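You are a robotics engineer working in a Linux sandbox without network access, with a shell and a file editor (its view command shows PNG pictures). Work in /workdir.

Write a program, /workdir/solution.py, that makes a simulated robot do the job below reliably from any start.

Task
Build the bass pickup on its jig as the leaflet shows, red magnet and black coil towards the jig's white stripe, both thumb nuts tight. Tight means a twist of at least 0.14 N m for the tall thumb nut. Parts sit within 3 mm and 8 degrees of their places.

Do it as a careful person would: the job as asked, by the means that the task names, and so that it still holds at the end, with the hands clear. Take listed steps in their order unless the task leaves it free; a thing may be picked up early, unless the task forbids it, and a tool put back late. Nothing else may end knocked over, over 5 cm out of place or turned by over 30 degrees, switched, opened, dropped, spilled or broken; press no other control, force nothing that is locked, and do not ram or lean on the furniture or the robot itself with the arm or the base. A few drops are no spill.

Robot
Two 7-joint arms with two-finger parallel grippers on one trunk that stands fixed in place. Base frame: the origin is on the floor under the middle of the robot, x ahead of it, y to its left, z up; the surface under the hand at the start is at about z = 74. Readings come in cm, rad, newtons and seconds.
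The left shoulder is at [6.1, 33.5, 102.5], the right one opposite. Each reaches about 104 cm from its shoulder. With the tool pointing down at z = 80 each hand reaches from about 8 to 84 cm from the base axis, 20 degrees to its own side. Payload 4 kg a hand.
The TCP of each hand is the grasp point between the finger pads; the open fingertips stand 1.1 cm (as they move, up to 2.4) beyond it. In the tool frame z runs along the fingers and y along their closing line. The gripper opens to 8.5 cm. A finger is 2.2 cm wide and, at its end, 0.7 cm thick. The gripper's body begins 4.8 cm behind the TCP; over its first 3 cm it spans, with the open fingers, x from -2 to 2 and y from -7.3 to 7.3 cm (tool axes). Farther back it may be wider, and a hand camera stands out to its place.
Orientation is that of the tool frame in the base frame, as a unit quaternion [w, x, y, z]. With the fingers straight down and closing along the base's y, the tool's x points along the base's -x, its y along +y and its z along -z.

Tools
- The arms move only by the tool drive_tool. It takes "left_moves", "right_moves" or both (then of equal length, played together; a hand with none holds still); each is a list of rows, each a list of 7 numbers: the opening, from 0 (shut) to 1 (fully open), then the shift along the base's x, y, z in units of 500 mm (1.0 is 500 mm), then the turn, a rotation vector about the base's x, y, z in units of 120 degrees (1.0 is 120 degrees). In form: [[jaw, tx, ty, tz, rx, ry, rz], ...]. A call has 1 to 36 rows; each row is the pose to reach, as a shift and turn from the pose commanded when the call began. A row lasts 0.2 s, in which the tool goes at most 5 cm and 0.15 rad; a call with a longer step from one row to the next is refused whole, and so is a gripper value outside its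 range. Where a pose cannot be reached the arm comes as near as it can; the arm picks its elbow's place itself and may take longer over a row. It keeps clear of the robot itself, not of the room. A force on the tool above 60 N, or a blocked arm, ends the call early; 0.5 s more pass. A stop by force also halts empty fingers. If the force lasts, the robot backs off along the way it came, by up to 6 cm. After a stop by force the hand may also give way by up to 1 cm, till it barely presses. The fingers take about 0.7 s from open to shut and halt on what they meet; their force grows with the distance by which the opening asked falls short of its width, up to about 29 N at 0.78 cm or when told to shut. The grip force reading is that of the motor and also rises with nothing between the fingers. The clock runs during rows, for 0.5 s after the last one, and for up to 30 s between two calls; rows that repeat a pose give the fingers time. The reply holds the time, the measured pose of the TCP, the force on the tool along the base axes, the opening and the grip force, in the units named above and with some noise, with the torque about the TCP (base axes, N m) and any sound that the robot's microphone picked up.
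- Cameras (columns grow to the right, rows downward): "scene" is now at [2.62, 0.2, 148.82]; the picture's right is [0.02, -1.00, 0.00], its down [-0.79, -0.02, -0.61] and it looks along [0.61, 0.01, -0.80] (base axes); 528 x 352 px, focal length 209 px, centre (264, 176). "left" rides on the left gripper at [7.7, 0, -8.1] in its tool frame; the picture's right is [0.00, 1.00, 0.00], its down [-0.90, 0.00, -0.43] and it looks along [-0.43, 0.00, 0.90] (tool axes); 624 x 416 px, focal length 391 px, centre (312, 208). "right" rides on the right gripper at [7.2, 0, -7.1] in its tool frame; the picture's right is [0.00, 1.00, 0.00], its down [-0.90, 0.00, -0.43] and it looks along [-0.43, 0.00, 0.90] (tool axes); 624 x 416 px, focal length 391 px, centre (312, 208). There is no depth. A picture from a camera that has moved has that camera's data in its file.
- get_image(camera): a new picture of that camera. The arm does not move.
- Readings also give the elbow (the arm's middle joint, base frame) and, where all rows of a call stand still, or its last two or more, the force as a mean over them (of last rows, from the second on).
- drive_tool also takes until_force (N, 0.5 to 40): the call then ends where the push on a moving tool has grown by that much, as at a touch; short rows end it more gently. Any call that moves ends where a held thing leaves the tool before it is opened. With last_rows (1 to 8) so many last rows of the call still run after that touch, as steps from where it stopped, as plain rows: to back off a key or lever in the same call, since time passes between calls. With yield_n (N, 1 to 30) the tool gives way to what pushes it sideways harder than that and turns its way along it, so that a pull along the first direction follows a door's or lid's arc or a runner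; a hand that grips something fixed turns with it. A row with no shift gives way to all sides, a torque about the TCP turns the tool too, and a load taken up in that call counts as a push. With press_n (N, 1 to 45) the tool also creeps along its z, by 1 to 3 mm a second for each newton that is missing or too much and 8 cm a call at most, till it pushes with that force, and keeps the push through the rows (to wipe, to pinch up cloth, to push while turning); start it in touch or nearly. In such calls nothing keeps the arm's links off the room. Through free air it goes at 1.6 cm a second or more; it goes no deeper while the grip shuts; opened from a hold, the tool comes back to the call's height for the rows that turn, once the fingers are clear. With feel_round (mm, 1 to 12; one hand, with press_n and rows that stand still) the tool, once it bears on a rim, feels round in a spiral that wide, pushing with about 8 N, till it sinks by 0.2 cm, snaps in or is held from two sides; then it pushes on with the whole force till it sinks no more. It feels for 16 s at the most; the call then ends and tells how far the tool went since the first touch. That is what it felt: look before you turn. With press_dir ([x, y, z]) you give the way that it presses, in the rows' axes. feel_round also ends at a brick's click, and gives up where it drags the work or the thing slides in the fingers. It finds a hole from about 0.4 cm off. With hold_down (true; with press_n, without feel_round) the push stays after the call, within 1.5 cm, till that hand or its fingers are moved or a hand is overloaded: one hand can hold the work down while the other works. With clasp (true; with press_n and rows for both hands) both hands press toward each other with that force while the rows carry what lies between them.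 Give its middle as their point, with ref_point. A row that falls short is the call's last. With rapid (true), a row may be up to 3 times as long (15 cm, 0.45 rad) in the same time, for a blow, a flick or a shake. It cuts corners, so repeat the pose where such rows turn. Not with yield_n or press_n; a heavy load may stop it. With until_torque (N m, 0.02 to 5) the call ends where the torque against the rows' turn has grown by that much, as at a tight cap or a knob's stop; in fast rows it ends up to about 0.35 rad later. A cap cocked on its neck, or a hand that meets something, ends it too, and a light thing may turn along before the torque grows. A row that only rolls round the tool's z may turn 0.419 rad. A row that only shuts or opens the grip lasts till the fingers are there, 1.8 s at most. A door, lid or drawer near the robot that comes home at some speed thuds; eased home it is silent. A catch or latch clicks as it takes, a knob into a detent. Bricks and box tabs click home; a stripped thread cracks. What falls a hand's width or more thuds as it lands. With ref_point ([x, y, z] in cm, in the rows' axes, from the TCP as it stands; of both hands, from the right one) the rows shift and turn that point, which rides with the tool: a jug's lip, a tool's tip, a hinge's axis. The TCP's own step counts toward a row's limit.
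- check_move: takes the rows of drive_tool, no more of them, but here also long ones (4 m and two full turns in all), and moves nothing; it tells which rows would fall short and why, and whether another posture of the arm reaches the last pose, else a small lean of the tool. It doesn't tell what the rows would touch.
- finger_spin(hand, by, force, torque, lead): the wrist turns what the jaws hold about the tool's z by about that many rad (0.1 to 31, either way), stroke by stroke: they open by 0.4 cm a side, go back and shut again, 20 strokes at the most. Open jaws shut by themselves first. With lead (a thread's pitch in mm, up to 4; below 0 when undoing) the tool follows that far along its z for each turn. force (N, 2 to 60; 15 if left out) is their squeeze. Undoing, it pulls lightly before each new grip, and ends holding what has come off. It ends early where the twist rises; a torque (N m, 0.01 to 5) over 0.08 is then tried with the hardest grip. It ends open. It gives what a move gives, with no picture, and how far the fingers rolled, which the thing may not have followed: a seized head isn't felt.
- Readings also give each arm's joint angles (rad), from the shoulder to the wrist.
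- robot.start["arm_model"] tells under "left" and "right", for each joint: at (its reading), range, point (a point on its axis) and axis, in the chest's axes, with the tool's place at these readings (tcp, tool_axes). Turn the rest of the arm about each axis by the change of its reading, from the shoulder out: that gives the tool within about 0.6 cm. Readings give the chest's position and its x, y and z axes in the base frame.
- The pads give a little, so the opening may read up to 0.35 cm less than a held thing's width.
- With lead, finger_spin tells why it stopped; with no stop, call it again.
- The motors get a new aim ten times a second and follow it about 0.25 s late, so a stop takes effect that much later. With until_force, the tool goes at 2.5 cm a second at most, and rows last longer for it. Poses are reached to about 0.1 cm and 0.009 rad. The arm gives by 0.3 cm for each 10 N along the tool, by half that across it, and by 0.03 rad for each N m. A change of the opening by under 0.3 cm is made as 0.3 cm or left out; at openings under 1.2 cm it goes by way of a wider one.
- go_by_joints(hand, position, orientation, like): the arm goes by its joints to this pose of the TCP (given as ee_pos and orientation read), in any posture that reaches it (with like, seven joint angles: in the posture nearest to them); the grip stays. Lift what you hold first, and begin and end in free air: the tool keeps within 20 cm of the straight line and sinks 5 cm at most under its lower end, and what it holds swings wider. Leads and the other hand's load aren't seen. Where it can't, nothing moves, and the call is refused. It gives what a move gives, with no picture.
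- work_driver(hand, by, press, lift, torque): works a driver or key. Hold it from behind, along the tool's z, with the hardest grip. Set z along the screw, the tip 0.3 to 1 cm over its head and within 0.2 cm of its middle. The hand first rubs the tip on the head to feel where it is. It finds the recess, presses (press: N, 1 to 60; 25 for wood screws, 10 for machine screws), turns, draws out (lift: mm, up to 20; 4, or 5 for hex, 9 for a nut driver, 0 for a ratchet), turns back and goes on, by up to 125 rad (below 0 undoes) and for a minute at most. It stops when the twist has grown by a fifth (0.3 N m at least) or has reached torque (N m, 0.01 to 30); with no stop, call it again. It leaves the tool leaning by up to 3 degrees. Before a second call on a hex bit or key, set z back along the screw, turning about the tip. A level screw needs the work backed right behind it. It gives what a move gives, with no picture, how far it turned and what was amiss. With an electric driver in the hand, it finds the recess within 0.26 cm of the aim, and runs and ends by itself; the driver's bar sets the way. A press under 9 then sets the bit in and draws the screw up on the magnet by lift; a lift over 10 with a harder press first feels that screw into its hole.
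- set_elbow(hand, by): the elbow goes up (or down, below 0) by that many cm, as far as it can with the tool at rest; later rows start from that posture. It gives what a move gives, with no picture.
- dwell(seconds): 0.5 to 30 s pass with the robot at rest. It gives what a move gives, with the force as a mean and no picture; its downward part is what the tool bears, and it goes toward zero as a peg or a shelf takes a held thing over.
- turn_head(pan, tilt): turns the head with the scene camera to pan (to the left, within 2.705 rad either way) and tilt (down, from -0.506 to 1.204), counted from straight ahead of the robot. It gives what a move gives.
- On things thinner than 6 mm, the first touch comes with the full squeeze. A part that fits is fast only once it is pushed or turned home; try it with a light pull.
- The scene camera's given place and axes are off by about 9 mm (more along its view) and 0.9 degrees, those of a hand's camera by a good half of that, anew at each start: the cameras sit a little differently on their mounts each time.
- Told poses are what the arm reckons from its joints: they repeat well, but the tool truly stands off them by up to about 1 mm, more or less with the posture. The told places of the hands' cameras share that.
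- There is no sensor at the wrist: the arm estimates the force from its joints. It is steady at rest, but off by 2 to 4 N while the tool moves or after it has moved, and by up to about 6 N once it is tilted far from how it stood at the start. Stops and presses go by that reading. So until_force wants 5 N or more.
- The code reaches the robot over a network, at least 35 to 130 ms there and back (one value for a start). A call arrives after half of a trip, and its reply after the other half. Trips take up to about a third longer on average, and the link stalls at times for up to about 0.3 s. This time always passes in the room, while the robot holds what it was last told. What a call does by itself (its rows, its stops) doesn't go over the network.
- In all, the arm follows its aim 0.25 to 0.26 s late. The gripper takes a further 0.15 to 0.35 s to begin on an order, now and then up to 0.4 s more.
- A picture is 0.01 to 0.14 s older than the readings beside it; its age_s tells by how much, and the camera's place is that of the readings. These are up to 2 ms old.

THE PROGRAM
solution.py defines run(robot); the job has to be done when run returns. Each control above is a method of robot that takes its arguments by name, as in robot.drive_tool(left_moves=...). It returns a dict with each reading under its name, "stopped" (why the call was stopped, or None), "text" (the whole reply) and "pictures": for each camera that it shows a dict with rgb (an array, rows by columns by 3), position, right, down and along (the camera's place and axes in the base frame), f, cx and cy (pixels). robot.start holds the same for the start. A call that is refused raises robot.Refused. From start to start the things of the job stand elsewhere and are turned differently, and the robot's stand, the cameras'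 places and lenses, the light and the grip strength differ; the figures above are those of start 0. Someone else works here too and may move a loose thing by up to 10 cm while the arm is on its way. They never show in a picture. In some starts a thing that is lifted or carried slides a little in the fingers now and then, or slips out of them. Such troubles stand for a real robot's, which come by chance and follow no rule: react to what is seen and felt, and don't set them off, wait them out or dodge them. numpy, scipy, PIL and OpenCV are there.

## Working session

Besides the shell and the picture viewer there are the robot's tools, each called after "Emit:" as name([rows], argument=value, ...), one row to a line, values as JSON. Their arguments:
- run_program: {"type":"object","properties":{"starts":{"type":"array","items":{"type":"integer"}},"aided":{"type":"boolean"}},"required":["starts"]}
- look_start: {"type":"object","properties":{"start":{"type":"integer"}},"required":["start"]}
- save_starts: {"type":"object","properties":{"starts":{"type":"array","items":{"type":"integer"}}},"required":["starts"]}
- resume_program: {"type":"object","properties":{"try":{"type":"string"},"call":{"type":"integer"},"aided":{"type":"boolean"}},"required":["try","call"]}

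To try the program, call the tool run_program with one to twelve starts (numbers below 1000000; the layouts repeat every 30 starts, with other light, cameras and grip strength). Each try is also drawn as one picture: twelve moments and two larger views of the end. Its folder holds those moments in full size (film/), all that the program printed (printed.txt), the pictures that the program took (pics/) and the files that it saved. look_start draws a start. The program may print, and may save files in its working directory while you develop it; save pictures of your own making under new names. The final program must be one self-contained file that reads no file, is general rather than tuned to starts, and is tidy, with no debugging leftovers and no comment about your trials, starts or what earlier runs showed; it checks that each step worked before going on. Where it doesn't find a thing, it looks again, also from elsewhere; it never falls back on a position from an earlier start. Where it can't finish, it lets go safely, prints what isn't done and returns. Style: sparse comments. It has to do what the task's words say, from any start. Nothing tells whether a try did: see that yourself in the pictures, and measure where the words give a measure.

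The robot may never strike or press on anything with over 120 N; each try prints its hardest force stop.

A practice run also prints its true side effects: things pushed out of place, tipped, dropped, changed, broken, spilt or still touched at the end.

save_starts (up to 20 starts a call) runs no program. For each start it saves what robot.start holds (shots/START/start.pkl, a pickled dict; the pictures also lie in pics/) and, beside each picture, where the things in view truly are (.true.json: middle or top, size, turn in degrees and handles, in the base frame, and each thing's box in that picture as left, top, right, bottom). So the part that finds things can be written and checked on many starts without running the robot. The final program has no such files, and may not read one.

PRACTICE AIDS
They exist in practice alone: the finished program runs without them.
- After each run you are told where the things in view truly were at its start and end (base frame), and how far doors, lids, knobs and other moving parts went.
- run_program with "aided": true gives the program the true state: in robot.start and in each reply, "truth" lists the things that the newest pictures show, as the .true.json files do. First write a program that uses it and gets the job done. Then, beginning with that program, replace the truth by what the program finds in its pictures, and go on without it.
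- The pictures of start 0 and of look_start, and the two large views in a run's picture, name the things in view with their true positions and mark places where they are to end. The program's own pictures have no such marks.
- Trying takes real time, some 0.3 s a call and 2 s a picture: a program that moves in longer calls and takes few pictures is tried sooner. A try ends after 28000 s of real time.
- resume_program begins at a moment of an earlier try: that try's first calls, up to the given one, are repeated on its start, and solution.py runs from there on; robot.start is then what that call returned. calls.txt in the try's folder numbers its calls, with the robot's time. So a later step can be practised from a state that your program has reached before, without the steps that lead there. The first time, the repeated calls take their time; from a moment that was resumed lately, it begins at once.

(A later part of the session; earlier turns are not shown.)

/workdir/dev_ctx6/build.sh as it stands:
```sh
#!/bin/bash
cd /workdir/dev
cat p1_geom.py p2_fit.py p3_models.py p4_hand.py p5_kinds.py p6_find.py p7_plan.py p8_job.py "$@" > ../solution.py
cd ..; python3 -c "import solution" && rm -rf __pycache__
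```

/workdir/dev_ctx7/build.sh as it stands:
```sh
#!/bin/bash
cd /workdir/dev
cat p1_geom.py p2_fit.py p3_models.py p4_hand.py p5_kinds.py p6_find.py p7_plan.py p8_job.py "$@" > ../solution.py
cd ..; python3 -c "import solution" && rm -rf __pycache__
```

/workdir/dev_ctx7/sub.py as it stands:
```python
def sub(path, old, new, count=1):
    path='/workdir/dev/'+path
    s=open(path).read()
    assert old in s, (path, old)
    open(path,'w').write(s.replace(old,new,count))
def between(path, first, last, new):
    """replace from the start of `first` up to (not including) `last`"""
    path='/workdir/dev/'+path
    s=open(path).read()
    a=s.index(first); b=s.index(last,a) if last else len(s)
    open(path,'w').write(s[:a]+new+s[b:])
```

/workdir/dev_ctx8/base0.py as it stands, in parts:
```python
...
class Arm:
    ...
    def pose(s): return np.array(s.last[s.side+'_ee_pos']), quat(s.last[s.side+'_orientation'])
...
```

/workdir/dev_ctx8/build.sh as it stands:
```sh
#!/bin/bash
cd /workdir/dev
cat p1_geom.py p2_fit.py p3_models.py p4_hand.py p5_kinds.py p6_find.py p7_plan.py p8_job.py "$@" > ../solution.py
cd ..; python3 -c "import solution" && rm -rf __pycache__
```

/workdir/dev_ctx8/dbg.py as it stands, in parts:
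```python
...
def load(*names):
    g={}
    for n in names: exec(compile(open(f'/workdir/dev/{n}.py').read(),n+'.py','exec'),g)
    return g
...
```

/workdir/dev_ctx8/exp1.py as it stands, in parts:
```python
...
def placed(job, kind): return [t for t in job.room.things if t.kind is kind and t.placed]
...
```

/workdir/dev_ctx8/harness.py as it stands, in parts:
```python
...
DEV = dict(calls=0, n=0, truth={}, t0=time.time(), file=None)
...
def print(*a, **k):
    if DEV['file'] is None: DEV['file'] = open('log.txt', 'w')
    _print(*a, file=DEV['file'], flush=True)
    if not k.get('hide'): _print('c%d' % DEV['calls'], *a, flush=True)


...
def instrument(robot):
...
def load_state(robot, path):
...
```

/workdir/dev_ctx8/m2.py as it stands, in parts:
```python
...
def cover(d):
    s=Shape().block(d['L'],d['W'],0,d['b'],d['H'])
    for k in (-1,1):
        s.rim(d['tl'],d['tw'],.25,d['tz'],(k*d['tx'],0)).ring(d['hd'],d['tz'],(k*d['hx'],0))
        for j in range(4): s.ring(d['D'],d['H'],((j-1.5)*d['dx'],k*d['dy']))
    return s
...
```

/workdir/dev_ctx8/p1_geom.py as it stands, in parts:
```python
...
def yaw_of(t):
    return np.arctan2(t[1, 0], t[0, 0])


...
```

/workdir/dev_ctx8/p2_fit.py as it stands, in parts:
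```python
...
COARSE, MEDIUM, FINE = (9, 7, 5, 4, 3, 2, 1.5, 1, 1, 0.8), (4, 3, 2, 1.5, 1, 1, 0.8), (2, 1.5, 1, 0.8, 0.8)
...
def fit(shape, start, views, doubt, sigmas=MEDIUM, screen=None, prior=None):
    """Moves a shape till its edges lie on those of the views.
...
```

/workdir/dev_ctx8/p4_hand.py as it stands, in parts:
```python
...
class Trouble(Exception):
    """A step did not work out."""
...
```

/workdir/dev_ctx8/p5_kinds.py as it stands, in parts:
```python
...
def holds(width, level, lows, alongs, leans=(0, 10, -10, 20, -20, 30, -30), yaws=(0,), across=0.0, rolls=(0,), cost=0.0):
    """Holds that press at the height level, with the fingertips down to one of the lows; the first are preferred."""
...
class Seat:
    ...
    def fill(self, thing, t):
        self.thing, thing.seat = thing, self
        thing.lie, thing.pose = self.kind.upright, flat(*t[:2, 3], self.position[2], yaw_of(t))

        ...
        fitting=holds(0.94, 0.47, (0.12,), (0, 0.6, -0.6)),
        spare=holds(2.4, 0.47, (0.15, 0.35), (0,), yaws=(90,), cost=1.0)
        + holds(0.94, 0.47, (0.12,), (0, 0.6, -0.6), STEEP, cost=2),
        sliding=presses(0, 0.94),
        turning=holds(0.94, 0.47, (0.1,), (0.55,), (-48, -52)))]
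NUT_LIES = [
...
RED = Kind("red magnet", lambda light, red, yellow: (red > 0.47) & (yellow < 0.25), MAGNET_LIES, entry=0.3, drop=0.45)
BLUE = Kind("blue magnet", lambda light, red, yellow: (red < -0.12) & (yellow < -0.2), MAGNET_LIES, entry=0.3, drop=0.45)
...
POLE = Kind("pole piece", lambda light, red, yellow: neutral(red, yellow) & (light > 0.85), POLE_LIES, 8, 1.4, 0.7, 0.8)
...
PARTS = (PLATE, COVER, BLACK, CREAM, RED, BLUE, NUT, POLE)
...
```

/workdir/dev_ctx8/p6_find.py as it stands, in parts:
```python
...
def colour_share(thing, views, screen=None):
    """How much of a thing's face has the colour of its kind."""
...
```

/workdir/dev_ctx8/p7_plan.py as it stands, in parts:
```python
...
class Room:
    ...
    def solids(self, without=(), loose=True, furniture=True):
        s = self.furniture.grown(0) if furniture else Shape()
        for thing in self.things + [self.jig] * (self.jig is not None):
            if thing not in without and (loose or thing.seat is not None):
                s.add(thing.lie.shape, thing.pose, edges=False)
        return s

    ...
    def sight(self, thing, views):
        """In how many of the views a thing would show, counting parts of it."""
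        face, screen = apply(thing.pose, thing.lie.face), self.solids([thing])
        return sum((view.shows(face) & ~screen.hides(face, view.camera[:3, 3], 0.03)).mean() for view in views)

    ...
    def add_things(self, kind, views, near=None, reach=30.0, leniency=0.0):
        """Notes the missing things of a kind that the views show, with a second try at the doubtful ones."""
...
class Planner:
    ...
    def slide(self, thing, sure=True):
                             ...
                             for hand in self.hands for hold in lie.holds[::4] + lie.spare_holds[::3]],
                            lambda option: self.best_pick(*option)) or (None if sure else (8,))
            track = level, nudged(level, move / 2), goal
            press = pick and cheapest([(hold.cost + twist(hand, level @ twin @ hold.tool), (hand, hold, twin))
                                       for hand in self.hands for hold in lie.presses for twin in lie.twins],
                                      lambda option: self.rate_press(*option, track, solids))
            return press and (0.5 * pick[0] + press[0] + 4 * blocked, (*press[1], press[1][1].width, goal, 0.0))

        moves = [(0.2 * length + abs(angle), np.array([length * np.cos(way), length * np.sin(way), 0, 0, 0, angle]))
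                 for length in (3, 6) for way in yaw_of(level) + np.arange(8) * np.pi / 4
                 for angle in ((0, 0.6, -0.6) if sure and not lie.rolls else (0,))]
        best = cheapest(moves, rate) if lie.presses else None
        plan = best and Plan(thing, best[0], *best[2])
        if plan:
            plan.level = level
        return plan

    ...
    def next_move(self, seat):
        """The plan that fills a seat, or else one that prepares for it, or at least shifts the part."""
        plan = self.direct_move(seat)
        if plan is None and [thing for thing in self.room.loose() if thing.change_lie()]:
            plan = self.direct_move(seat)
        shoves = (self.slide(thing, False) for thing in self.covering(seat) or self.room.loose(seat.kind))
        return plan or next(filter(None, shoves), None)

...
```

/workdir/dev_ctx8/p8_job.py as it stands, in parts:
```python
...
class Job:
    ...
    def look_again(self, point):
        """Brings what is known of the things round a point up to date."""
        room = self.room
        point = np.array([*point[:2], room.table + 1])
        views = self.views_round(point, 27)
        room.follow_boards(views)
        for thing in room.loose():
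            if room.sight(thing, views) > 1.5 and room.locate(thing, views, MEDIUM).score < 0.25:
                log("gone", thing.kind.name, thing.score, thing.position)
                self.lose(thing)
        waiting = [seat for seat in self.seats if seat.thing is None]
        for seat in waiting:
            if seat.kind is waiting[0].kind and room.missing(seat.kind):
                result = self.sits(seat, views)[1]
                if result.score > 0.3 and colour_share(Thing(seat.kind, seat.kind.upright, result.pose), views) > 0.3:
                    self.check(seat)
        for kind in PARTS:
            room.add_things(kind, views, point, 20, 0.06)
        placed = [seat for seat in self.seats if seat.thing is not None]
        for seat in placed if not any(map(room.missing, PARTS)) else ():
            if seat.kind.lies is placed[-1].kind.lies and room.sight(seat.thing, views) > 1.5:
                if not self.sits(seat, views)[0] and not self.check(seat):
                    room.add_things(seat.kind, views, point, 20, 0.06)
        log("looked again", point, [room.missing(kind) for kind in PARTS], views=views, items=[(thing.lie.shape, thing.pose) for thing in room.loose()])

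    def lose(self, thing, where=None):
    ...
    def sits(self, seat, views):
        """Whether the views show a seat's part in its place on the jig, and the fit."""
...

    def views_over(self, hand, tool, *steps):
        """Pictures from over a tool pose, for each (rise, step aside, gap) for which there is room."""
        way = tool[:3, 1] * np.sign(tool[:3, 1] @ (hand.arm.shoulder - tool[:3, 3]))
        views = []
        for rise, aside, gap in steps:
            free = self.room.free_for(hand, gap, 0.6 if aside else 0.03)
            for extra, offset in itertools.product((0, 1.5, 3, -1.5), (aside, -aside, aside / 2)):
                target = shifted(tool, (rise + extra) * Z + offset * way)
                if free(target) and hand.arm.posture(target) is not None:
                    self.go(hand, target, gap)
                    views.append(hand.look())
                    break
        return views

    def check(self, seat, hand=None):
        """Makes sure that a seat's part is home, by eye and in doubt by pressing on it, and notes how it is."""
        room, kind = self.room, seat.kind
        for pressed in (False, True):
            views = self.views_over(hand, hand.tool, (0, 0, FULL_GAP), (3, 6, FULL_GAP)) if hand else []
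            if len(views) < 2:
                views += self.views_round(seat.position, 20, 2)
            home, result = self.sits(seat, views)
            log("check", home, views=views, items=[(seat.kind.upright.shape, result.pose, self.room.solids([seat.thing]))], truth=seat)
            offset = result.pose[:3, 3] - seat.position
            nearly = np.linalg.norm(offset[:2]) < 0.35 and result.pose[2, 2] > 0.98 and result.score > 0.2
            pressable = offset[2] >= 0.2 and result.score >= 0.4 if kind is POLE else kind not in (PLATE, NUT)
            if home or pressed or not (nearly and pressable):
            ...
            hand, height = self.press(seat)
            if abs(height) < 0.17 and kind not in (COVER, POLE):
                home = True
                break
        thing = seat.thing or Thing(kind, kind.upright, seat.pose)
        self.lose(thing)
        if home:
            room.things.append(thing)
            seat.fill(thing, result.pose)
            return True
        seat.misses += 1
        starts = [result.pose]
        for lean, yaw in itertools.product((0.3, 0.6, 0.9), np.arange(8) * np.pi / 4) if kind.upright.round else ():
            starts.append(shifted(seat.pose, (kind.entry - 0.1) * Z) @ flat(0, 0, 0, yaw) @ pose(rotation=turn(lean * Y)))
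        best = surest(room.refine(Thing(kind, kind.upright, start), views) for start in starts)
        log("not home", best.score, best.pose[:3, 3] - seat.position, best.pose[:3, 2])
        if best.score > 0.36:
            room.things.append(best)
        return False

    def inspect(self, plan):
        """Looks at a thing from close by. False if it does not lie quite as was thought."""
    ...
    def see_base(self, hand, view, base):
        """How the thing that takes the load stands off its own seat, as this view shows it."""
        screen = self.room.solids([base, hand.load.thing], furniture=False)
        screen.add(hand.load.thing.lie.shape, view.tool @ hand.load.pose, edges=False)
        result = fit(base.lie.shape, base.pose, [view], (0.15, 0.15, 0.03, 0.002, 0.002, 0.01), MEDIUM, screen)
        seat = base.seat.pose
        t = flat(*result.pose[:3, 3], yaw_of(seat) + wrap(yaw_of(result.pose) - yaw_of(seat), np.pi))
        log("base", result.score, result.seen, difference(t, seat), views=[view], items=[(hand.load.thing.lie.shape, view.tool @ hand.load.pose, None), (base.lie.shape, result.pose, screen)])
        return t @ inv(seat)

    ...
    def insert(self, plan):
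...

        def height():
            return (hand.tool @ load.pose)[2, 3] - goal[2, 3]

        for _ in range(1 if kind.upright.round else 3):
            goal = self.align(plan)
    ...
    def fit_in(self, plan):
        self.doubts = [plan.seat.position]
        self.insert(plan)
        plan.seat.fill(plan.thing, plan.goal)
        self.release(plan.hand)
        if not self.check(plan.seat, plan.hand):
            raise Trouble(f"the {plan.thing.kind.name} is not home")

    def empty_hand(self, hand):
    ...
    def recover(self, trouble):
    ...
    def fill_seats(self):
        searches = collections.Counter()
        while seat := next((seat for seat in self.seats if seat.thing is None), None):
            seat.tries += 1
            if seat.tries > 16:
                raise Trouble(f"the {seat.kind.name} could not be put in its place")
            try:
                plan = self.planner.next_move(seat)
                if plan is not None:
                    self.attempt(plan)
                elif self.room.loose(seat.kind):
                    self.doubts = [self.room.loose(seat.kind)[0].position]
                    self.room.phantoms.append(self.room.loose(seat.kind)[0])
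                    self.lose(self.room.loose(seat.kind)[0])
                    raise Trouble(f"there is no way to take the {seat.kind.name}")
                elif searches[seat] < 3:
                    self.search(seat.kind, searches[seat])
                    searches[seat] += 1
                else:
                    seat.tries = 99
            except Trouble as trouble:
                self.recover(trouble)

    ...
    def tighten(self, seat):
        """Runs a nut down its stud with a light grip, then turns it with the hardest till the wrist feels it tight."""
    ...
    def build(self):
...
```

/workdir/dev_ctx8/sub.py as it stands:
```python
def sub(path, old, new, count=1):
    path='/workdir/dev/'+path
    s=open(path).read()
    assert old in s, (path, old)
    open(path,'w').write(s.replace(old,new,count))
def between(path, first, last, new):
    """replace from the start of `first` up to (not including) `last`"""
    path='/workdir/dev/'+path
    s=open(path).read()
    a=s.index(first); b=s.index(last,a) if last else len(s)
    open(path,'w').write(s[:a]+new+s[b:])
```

```bash
cd /workdir/dev; python3 - <<'EOF'
from sub import sub, between
sub('p5_kinds.py','''        spare=holds(2.4, 0.47, (0.15, 0.35), (0,), yaws=(90,), cost=1.0)
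''','''        spare=holds(2.4, 0.47, (0.15, 0.35), (0,), yaws=(90,), cost=1.0)
        + [hold for off in (0.55, 0.9) for hold in holds(2.4, 0.47, (0.25,), (0,), (0,), (90,), off, (0, 8, -8), 1 + off)]
        + holds(0.94, 0.47, (0.25,), (1.2, -1.2, 1.65, -1.65), (0,), rolls=(0, 12, -12), cost=2)
''')
sub('p7_plan.py','''        moves = [(0.2 * length + abs(angle), np.array([length * np.cos(way), length * np.sin(way), 0, 0, 0, angle]))
                 for length in (3, 6) for way in yaw_of(level) + np.arange(8) * np.pi / 4
''','''        # A round part rolls out from under the fingers unless it is slid along its axis.
        ways = yaw_of(level) + np.arange(0, 8, 4 if sure and lie.rolls else 1) * np.pi / 4
        moves = [(0.2 * length + abs(angle), np.array([length * np.cos(way), length * np.sin(way), 0, 0, 0, angle]))
                 for length in (3, 6) for way in ways
''')
sub('p8_job.py','''        result = fit(base.lie.shape, base.pose, [view], (0.15, 0.15, 0.03, 0.002, 0.002, 0.01), MEDIUM, screen)
        seat = base.seat.pose
''','''        doubt = (0.15, 0.15, 0.03, 0.002, 0.002, 0.01)
        result = fit(base.lie.shape, base.pose, [view], doubt, MEDIUM, screen)
        for along in (-0.3, 0.3) if result.score < 0.65 else ():
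            other = fit(base.lie.shape, base.pose @ pose(along * X), [view], doubt, MEDIUM, screen, base.pose)
            result = other if other.score > result.score + 0.04 else result
        if result.score < 0.36:
            raise Trouble(f"the {base.kind.name} is not to be seen in its place")
        seat = base.seat.pose
''')
sub('p8_job.py','''        def height():
            return (hand.tool @ load.pose)[2, 3] - goal[2, 3]
''','''        def height():
            """Over the goal, as the load was seen or as it was taken, whichever is lower."""
            return min((hand.tool @ t)[2, 3] for t in (load.pose, load.taken)) - goal[2, 3]
''')
sub('p8_job.py','''        placed = [seat for seat in self.seats if seat.thing is not None]
        for seat in placed if not any(map(room.missing, PARTS)) else ():
            if seat.kind.lies is placed[-1].kind.lies and room.sight(seat.thing, views) > 1.5:
                if not self.sits(seat, views)[0] and not self.check(seat):
                    room.add_things(seat.kind, views, point, 20, 0.06)
''','''        placed = [seat for seat in self.seats if seat.thing is not None]
        all_known = not any(map(room.missing, PARTS))
        for seat in placed:
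            on_top = all_known and seat.kind.lies is placed[-1].kind.lies and room.sight(seat.thing, views) > 1.5
            if (on_top and not self.sits(seat, views)[0] or self.seems_gone(seat, views)) and not self.check(seat):
                room.add_things(seat.kind, views, point, 20, 0.06)
''')
sub('p8_job.py','''    def views_over(self, hand, tool, *steps):''','''    def seems_gone(self, seat, views):
        """Whether the views show a filled seat without its part."""
        thing = seat.thing
        return (thing is not None and self.seats[-2].thing is None and self.room.sight(thing, views) > 0.95
                and colour_share(thing, views, self.room.solids([thing])) < 0.55 and not self.sits(seat, views)[0])

    def views_over(self, hand, tool, *steps):''')
sub('p8_job.py','''        """Makes sure that a seat's part is home, by eye and in doubt by pressing on it, and notes how it is."""''',
'''        """Makes sure that a seat's part is home, by eye and in doubt by pressing on it, and notes how it is.

        Returns the pictures that show it home, or None.
        """''')
sub('p8_job.py','''            seat.fill(thing, result.pose)
            return True
        seat.misses += 1''','''            seat.fill(thing, result.pose)
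            return views
        seat.misses += 1''')
sub('p8_job.py','''            room.things.append(best)
        return False

    def inspect''','''            room.things.append(best)
        return None

    def inspect''')
sub('p8_job.py','''        if not self.check(plan.seat, plan.hand):
            raise Trouble(f"the {plan.thing.kind.name} is not home")
''','''        views = self.check(plan.seat, plan.hand)
        if not views:
            raise Trouble(f"the {plan.thing.kind.name} is not home")
        for seat in self.seats:
            if seat is not plan.seat and self.seems_gone(seat, views):
                raise Trouble(f"the {seat.kind.name} has left its place")
''')
sub('p8_job.py','''            try:
                plan = self.planner.next_move(seat)''','''            cover = self.seats[-3]
            if seat.kind is POLE and cover.thing is not None:
                cover.thing.seat = cover.thing = None
            try:
                plan = self.planner.next_move(seat)''')
EOF
cd ..; bash dev/build.sh harness.py; time OMP_NUM_THREADS=1 python3 /tmp/cover.py 60 12; grep -n "load.taken\|\.taken" dev/p8_job.py dev/p4_hand.py
```

```text
c282 12 Counter({'hold': 58, 'slide': 1, None: 1}) time 21.0
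c282 [('slide', [-2.4, -0.1, 2.6], -7), (None, [-5.4, 1.2, 0.2], 92)]
dev/p8_job.py:294:            held, shifts, turns = view.tool @ load.taken, (0.07, 0.05, 0.07), (0.01, 0.015, 0.01)
dev/p8_job.py:354:            return min((hand.tool @ t)[2, 3] for t in (load.pose, load.taken)) - goal[2, 3]
dev/p8_job.py:457:            load.pose = load.taken = load.pose @ thing.lie.rest
real	1m55.347s
user	3m44.809s
sys	0m0.112s
```

```bash
cd /workdir/dev; python3 - <<'EOF'
from sub import sub
sub('p8_job.py','''            """Over the goal, as the load was seen or as it was taken, whichever is lower."""
            return min((hand.tool @ t)[2, 3] for t in (load.pose, load.taken)) - goal[2, 3]
''','''            # A held bar hardly shows its depth, so it counts as no higher than it was taken.
            poses = (load.pose, load.taken) if kind in (RED, BLUE) else (load.pose,)
            return min((hand.tool @ t)[2, 3] for t in poses) - goal[2, 3]
''')
sub('p8_job.py','''                cover.thing.seat = cover.thing = None
''','''                cover.thing.seat, cover.thing = None, None
''')
EOF
ls; grep -l load_state *.py; ls ../runs/033_start212/states | sort -n | tr '\n' ' '; sed -n 434,438p ../runs/033_start212/calls.txt
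```

```text
base0.py
build.sh
collect.py
dbg.py
drops.py
exp1.py
exp2.py
exp3.py
exp4.py
final.py
final_v1.py
h.py
harness.py
last.py
log.txt
m1.py
m2.py
meas.py
mm.py
mo.py
mont.py
off.py
only_survey.py
p1_geom.py
p2_fit.py
p3_models.py
p4_hand.py
p5_kinds.py
p6_find.py
p7_plan.py
p8_job.py
sim.py
st
stage.py
sub.py
sv.py
exp2.py
exp3.py
exp4.py
harness.py
off.py
sim.py
53.pkl 76.pkl 95.pkl 99.pkl 121.pkl 143.pkl 161.pkl 179.pkl 217.pkl 231.pkl 246.pkl 258.pkl 278.pkl 296.pkl 315.pkl 333.pkl 353.pkl 371.pkl 392.pkl 418.pkl 436.pkl 449.pkl 460.pkl 513.pkl 434 877.2 s get_image
435 878.7 s drive_tool
436 878.7 s get_image
437 893.4 s drive_tool
438 893.5 s get_image
```

```bash
cd /workdir; cat > dev/resume.py <<'EOF'


def run(robot):
    instrument(robot)
    job = load_state(robot, STATE)
    DEV['limit'] = DEV['calls'] + LIMIT
    try:
        for seat in 5 * job.seats[-2:]:
            job.fill_seats()
            if job.tight[seat] < 2:
                try:
                    job.tighten(seat)
                except Trouble as trouble:
                    job.recover(trouble)
    except TimeoutError:
        pass
    print([s.thing is not None for s in job.seats])
EOF
cat > dev/res.sh <<'EOF'
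#!/bin/bash
cd /workdir; echo "STATE, LIMIT = '/workdir/runs/$1/states/$2.pkl', $3" > dev/cfg.py; bash dev/build.sh harness.py resume.py cfg.py
EOF
bash dev/res.sh 033_start212 436 75
```

```text
(no output)
```

Emit:
resume_program(try="033_start212", call=436, aided=true)

```text
start 212: the program ran to its end; ended at 1047 s after 75 calls; force stops 0; side effects: none; picture: runs/034_start212/film.png
truly, at the start (base frame, cm): brass base plate middle [69.5, 23.1, 76.8], turned 101.0 degrees; red bar magnet middle [45.9, 7.9, 74.5], turned -42.0 degrees; black coil middle [69.0, -22.8, 75.5], turned 119.0 degrees; pole piece middle [79.1, 3.2, 75.2], turned 52.0 degrees; pole piece middle [70.7, -35.9, 76.0], turned 128.0 degrees; pole piece middle [62.9, -40.9, 75.2], turned 108.0 degrees; pole piece middle [54.1, -6.2, 75.2], turned 51.0 degrees; blue bar magnet middle [58.4, -8.3, 74.5], turned 90.0 degrees; cream coil middle [74.0, -6.5, 74.7], turned 96.0 degrees; pole piece middle [75.9, -14.7, 75.2], turned -23.0 degrees; pole piece middle [82.7, -8.8, 75.2], turned -129.0 degrees; pole piece middle [75.1, 2.2, 75.2], turned 105.0 degrees; pole piece middle [53.0, -25.7, 75.2], turned 168.0 degrees; pickup cover middle [55.7, 25.4, 76.2], turned -19.0 degrees; tall thumb nut middle [50.1, -32.6, 74.8], turned 121.0 degrees; tall thumb nut middle [78.3, -37.0, 75.3], turned -54.0 degrees
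truly, at the end (base frame, cm): brass base plate middle [66.7, -6.0, 76.8], turned -90.0 degrees; black coil middle [65.5, -6.1, 77.1], turned -90.0 degrees; pole piece middle [65.5, -7.0, 77.6], turned -169.0 degrees; pole piece middle [67.8, -8.9, 77.6], turned -133.0 degrees; pole piece middle [65.5, -3.2, 77.6], turned -147.0 degrees; pole piece middle [67.8, -3.3, 77.6], turned 110.0 degrees; cream coil middle [67.9, -6.1, 77.1], turned -90.0 degrees; pole piece middle [67.8, -5.2, 77.6], turned 57.0 degrees; pole piece middle [65.5, -5.1, 77.6], turned -59.0 degrees; pole piece middle [65.5, -8.9, 77.6], turned 141.0 degrees; pole piece middle [67.8, -7.1, 77.6], turned -108.0 degrees; pickup cover middle [64.7, 12.3, 77.3], turned -97.0 degrees; tall thumb nut middle [50.1, -32.6, 74.8], turned 121.0 degrees; pole piece board middle [68.6, -27.5, 74.8], turned -90.0 degrees; cover board middle [69.8, 17.0, 74.7], turned -92.0 degrees; leaflet middle [95.9, -3.9, 87.3], turned -90.0 degrees
c503 the cover slipped out of the fingers; looking again
c512 [True, True, True, True, True, True, True, True, True, True, True, True, True, False, False, False]
```

```bash
cd /workdir; grep -v "sits\|board \|base \|error \|load " runs/034_start212/log.txt | cut -c1-150 | head -14; bash dev/build.sh harness.py; cp /tmp/cover.py dev/
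```

```text
c436 PLAN pole piece [70.07 -4.57 75.14] aside right 3.84 0.00 2.40 4.20 0.00 
c440 inspect pole piece [0.55] 0.62 [0.02 0.00 0.01|-0.000 -0.000 0.089]  T[[[70.00 -4.60 75.70] -169.00 90]] <o001=c438> <o002=c440>
c441 descended [0.06 -0.02 -0.04|0.002 -0.002 0.002] False 4.24 
c442 gripped 2.44 2.40 36.90 [-0.70 -3.90 -1.50] 
c447 set down False [-0.04 -0.03 0.01|-0.000 -0.006 0.004] [-1.90 -2.50 0.80] 
c455 looked again [66.57 -5.97 74.94] [0 0 0 0 0 0 0 0]  <o003=c451> <o004=c453> <o005=c455>
c455 PLAN pole piece [54.2  -6.08 73.95] turn right 0.48 48.00 0.94 2.74 0.00 
c455 via clearing right False None [-16.75 -0.58 -7.17|0.432 -0.297 1.052] 
c457 swing 
c462 inspect pole piece [0.47] 0.46 [0.01 0.06 -0.01|0.000 -0.000 0.097]  T[[[54.10 -6.10 74.50] -3.00 90]] <o006=c460> <o007=c462>
c463 descended [0.00 -0.01 -0.01|0.004 0.001 -0.008] False 2.68 
c464 gripped 0.92 0.94 36.60 [-0.30 -6.70 2.30] 
c467 held  <o008=c467>
c469 set down False [-0.01 -0.03 0.00|0.004 -0.000 -0.001] [-2.20 -3.60 0.20] 
```

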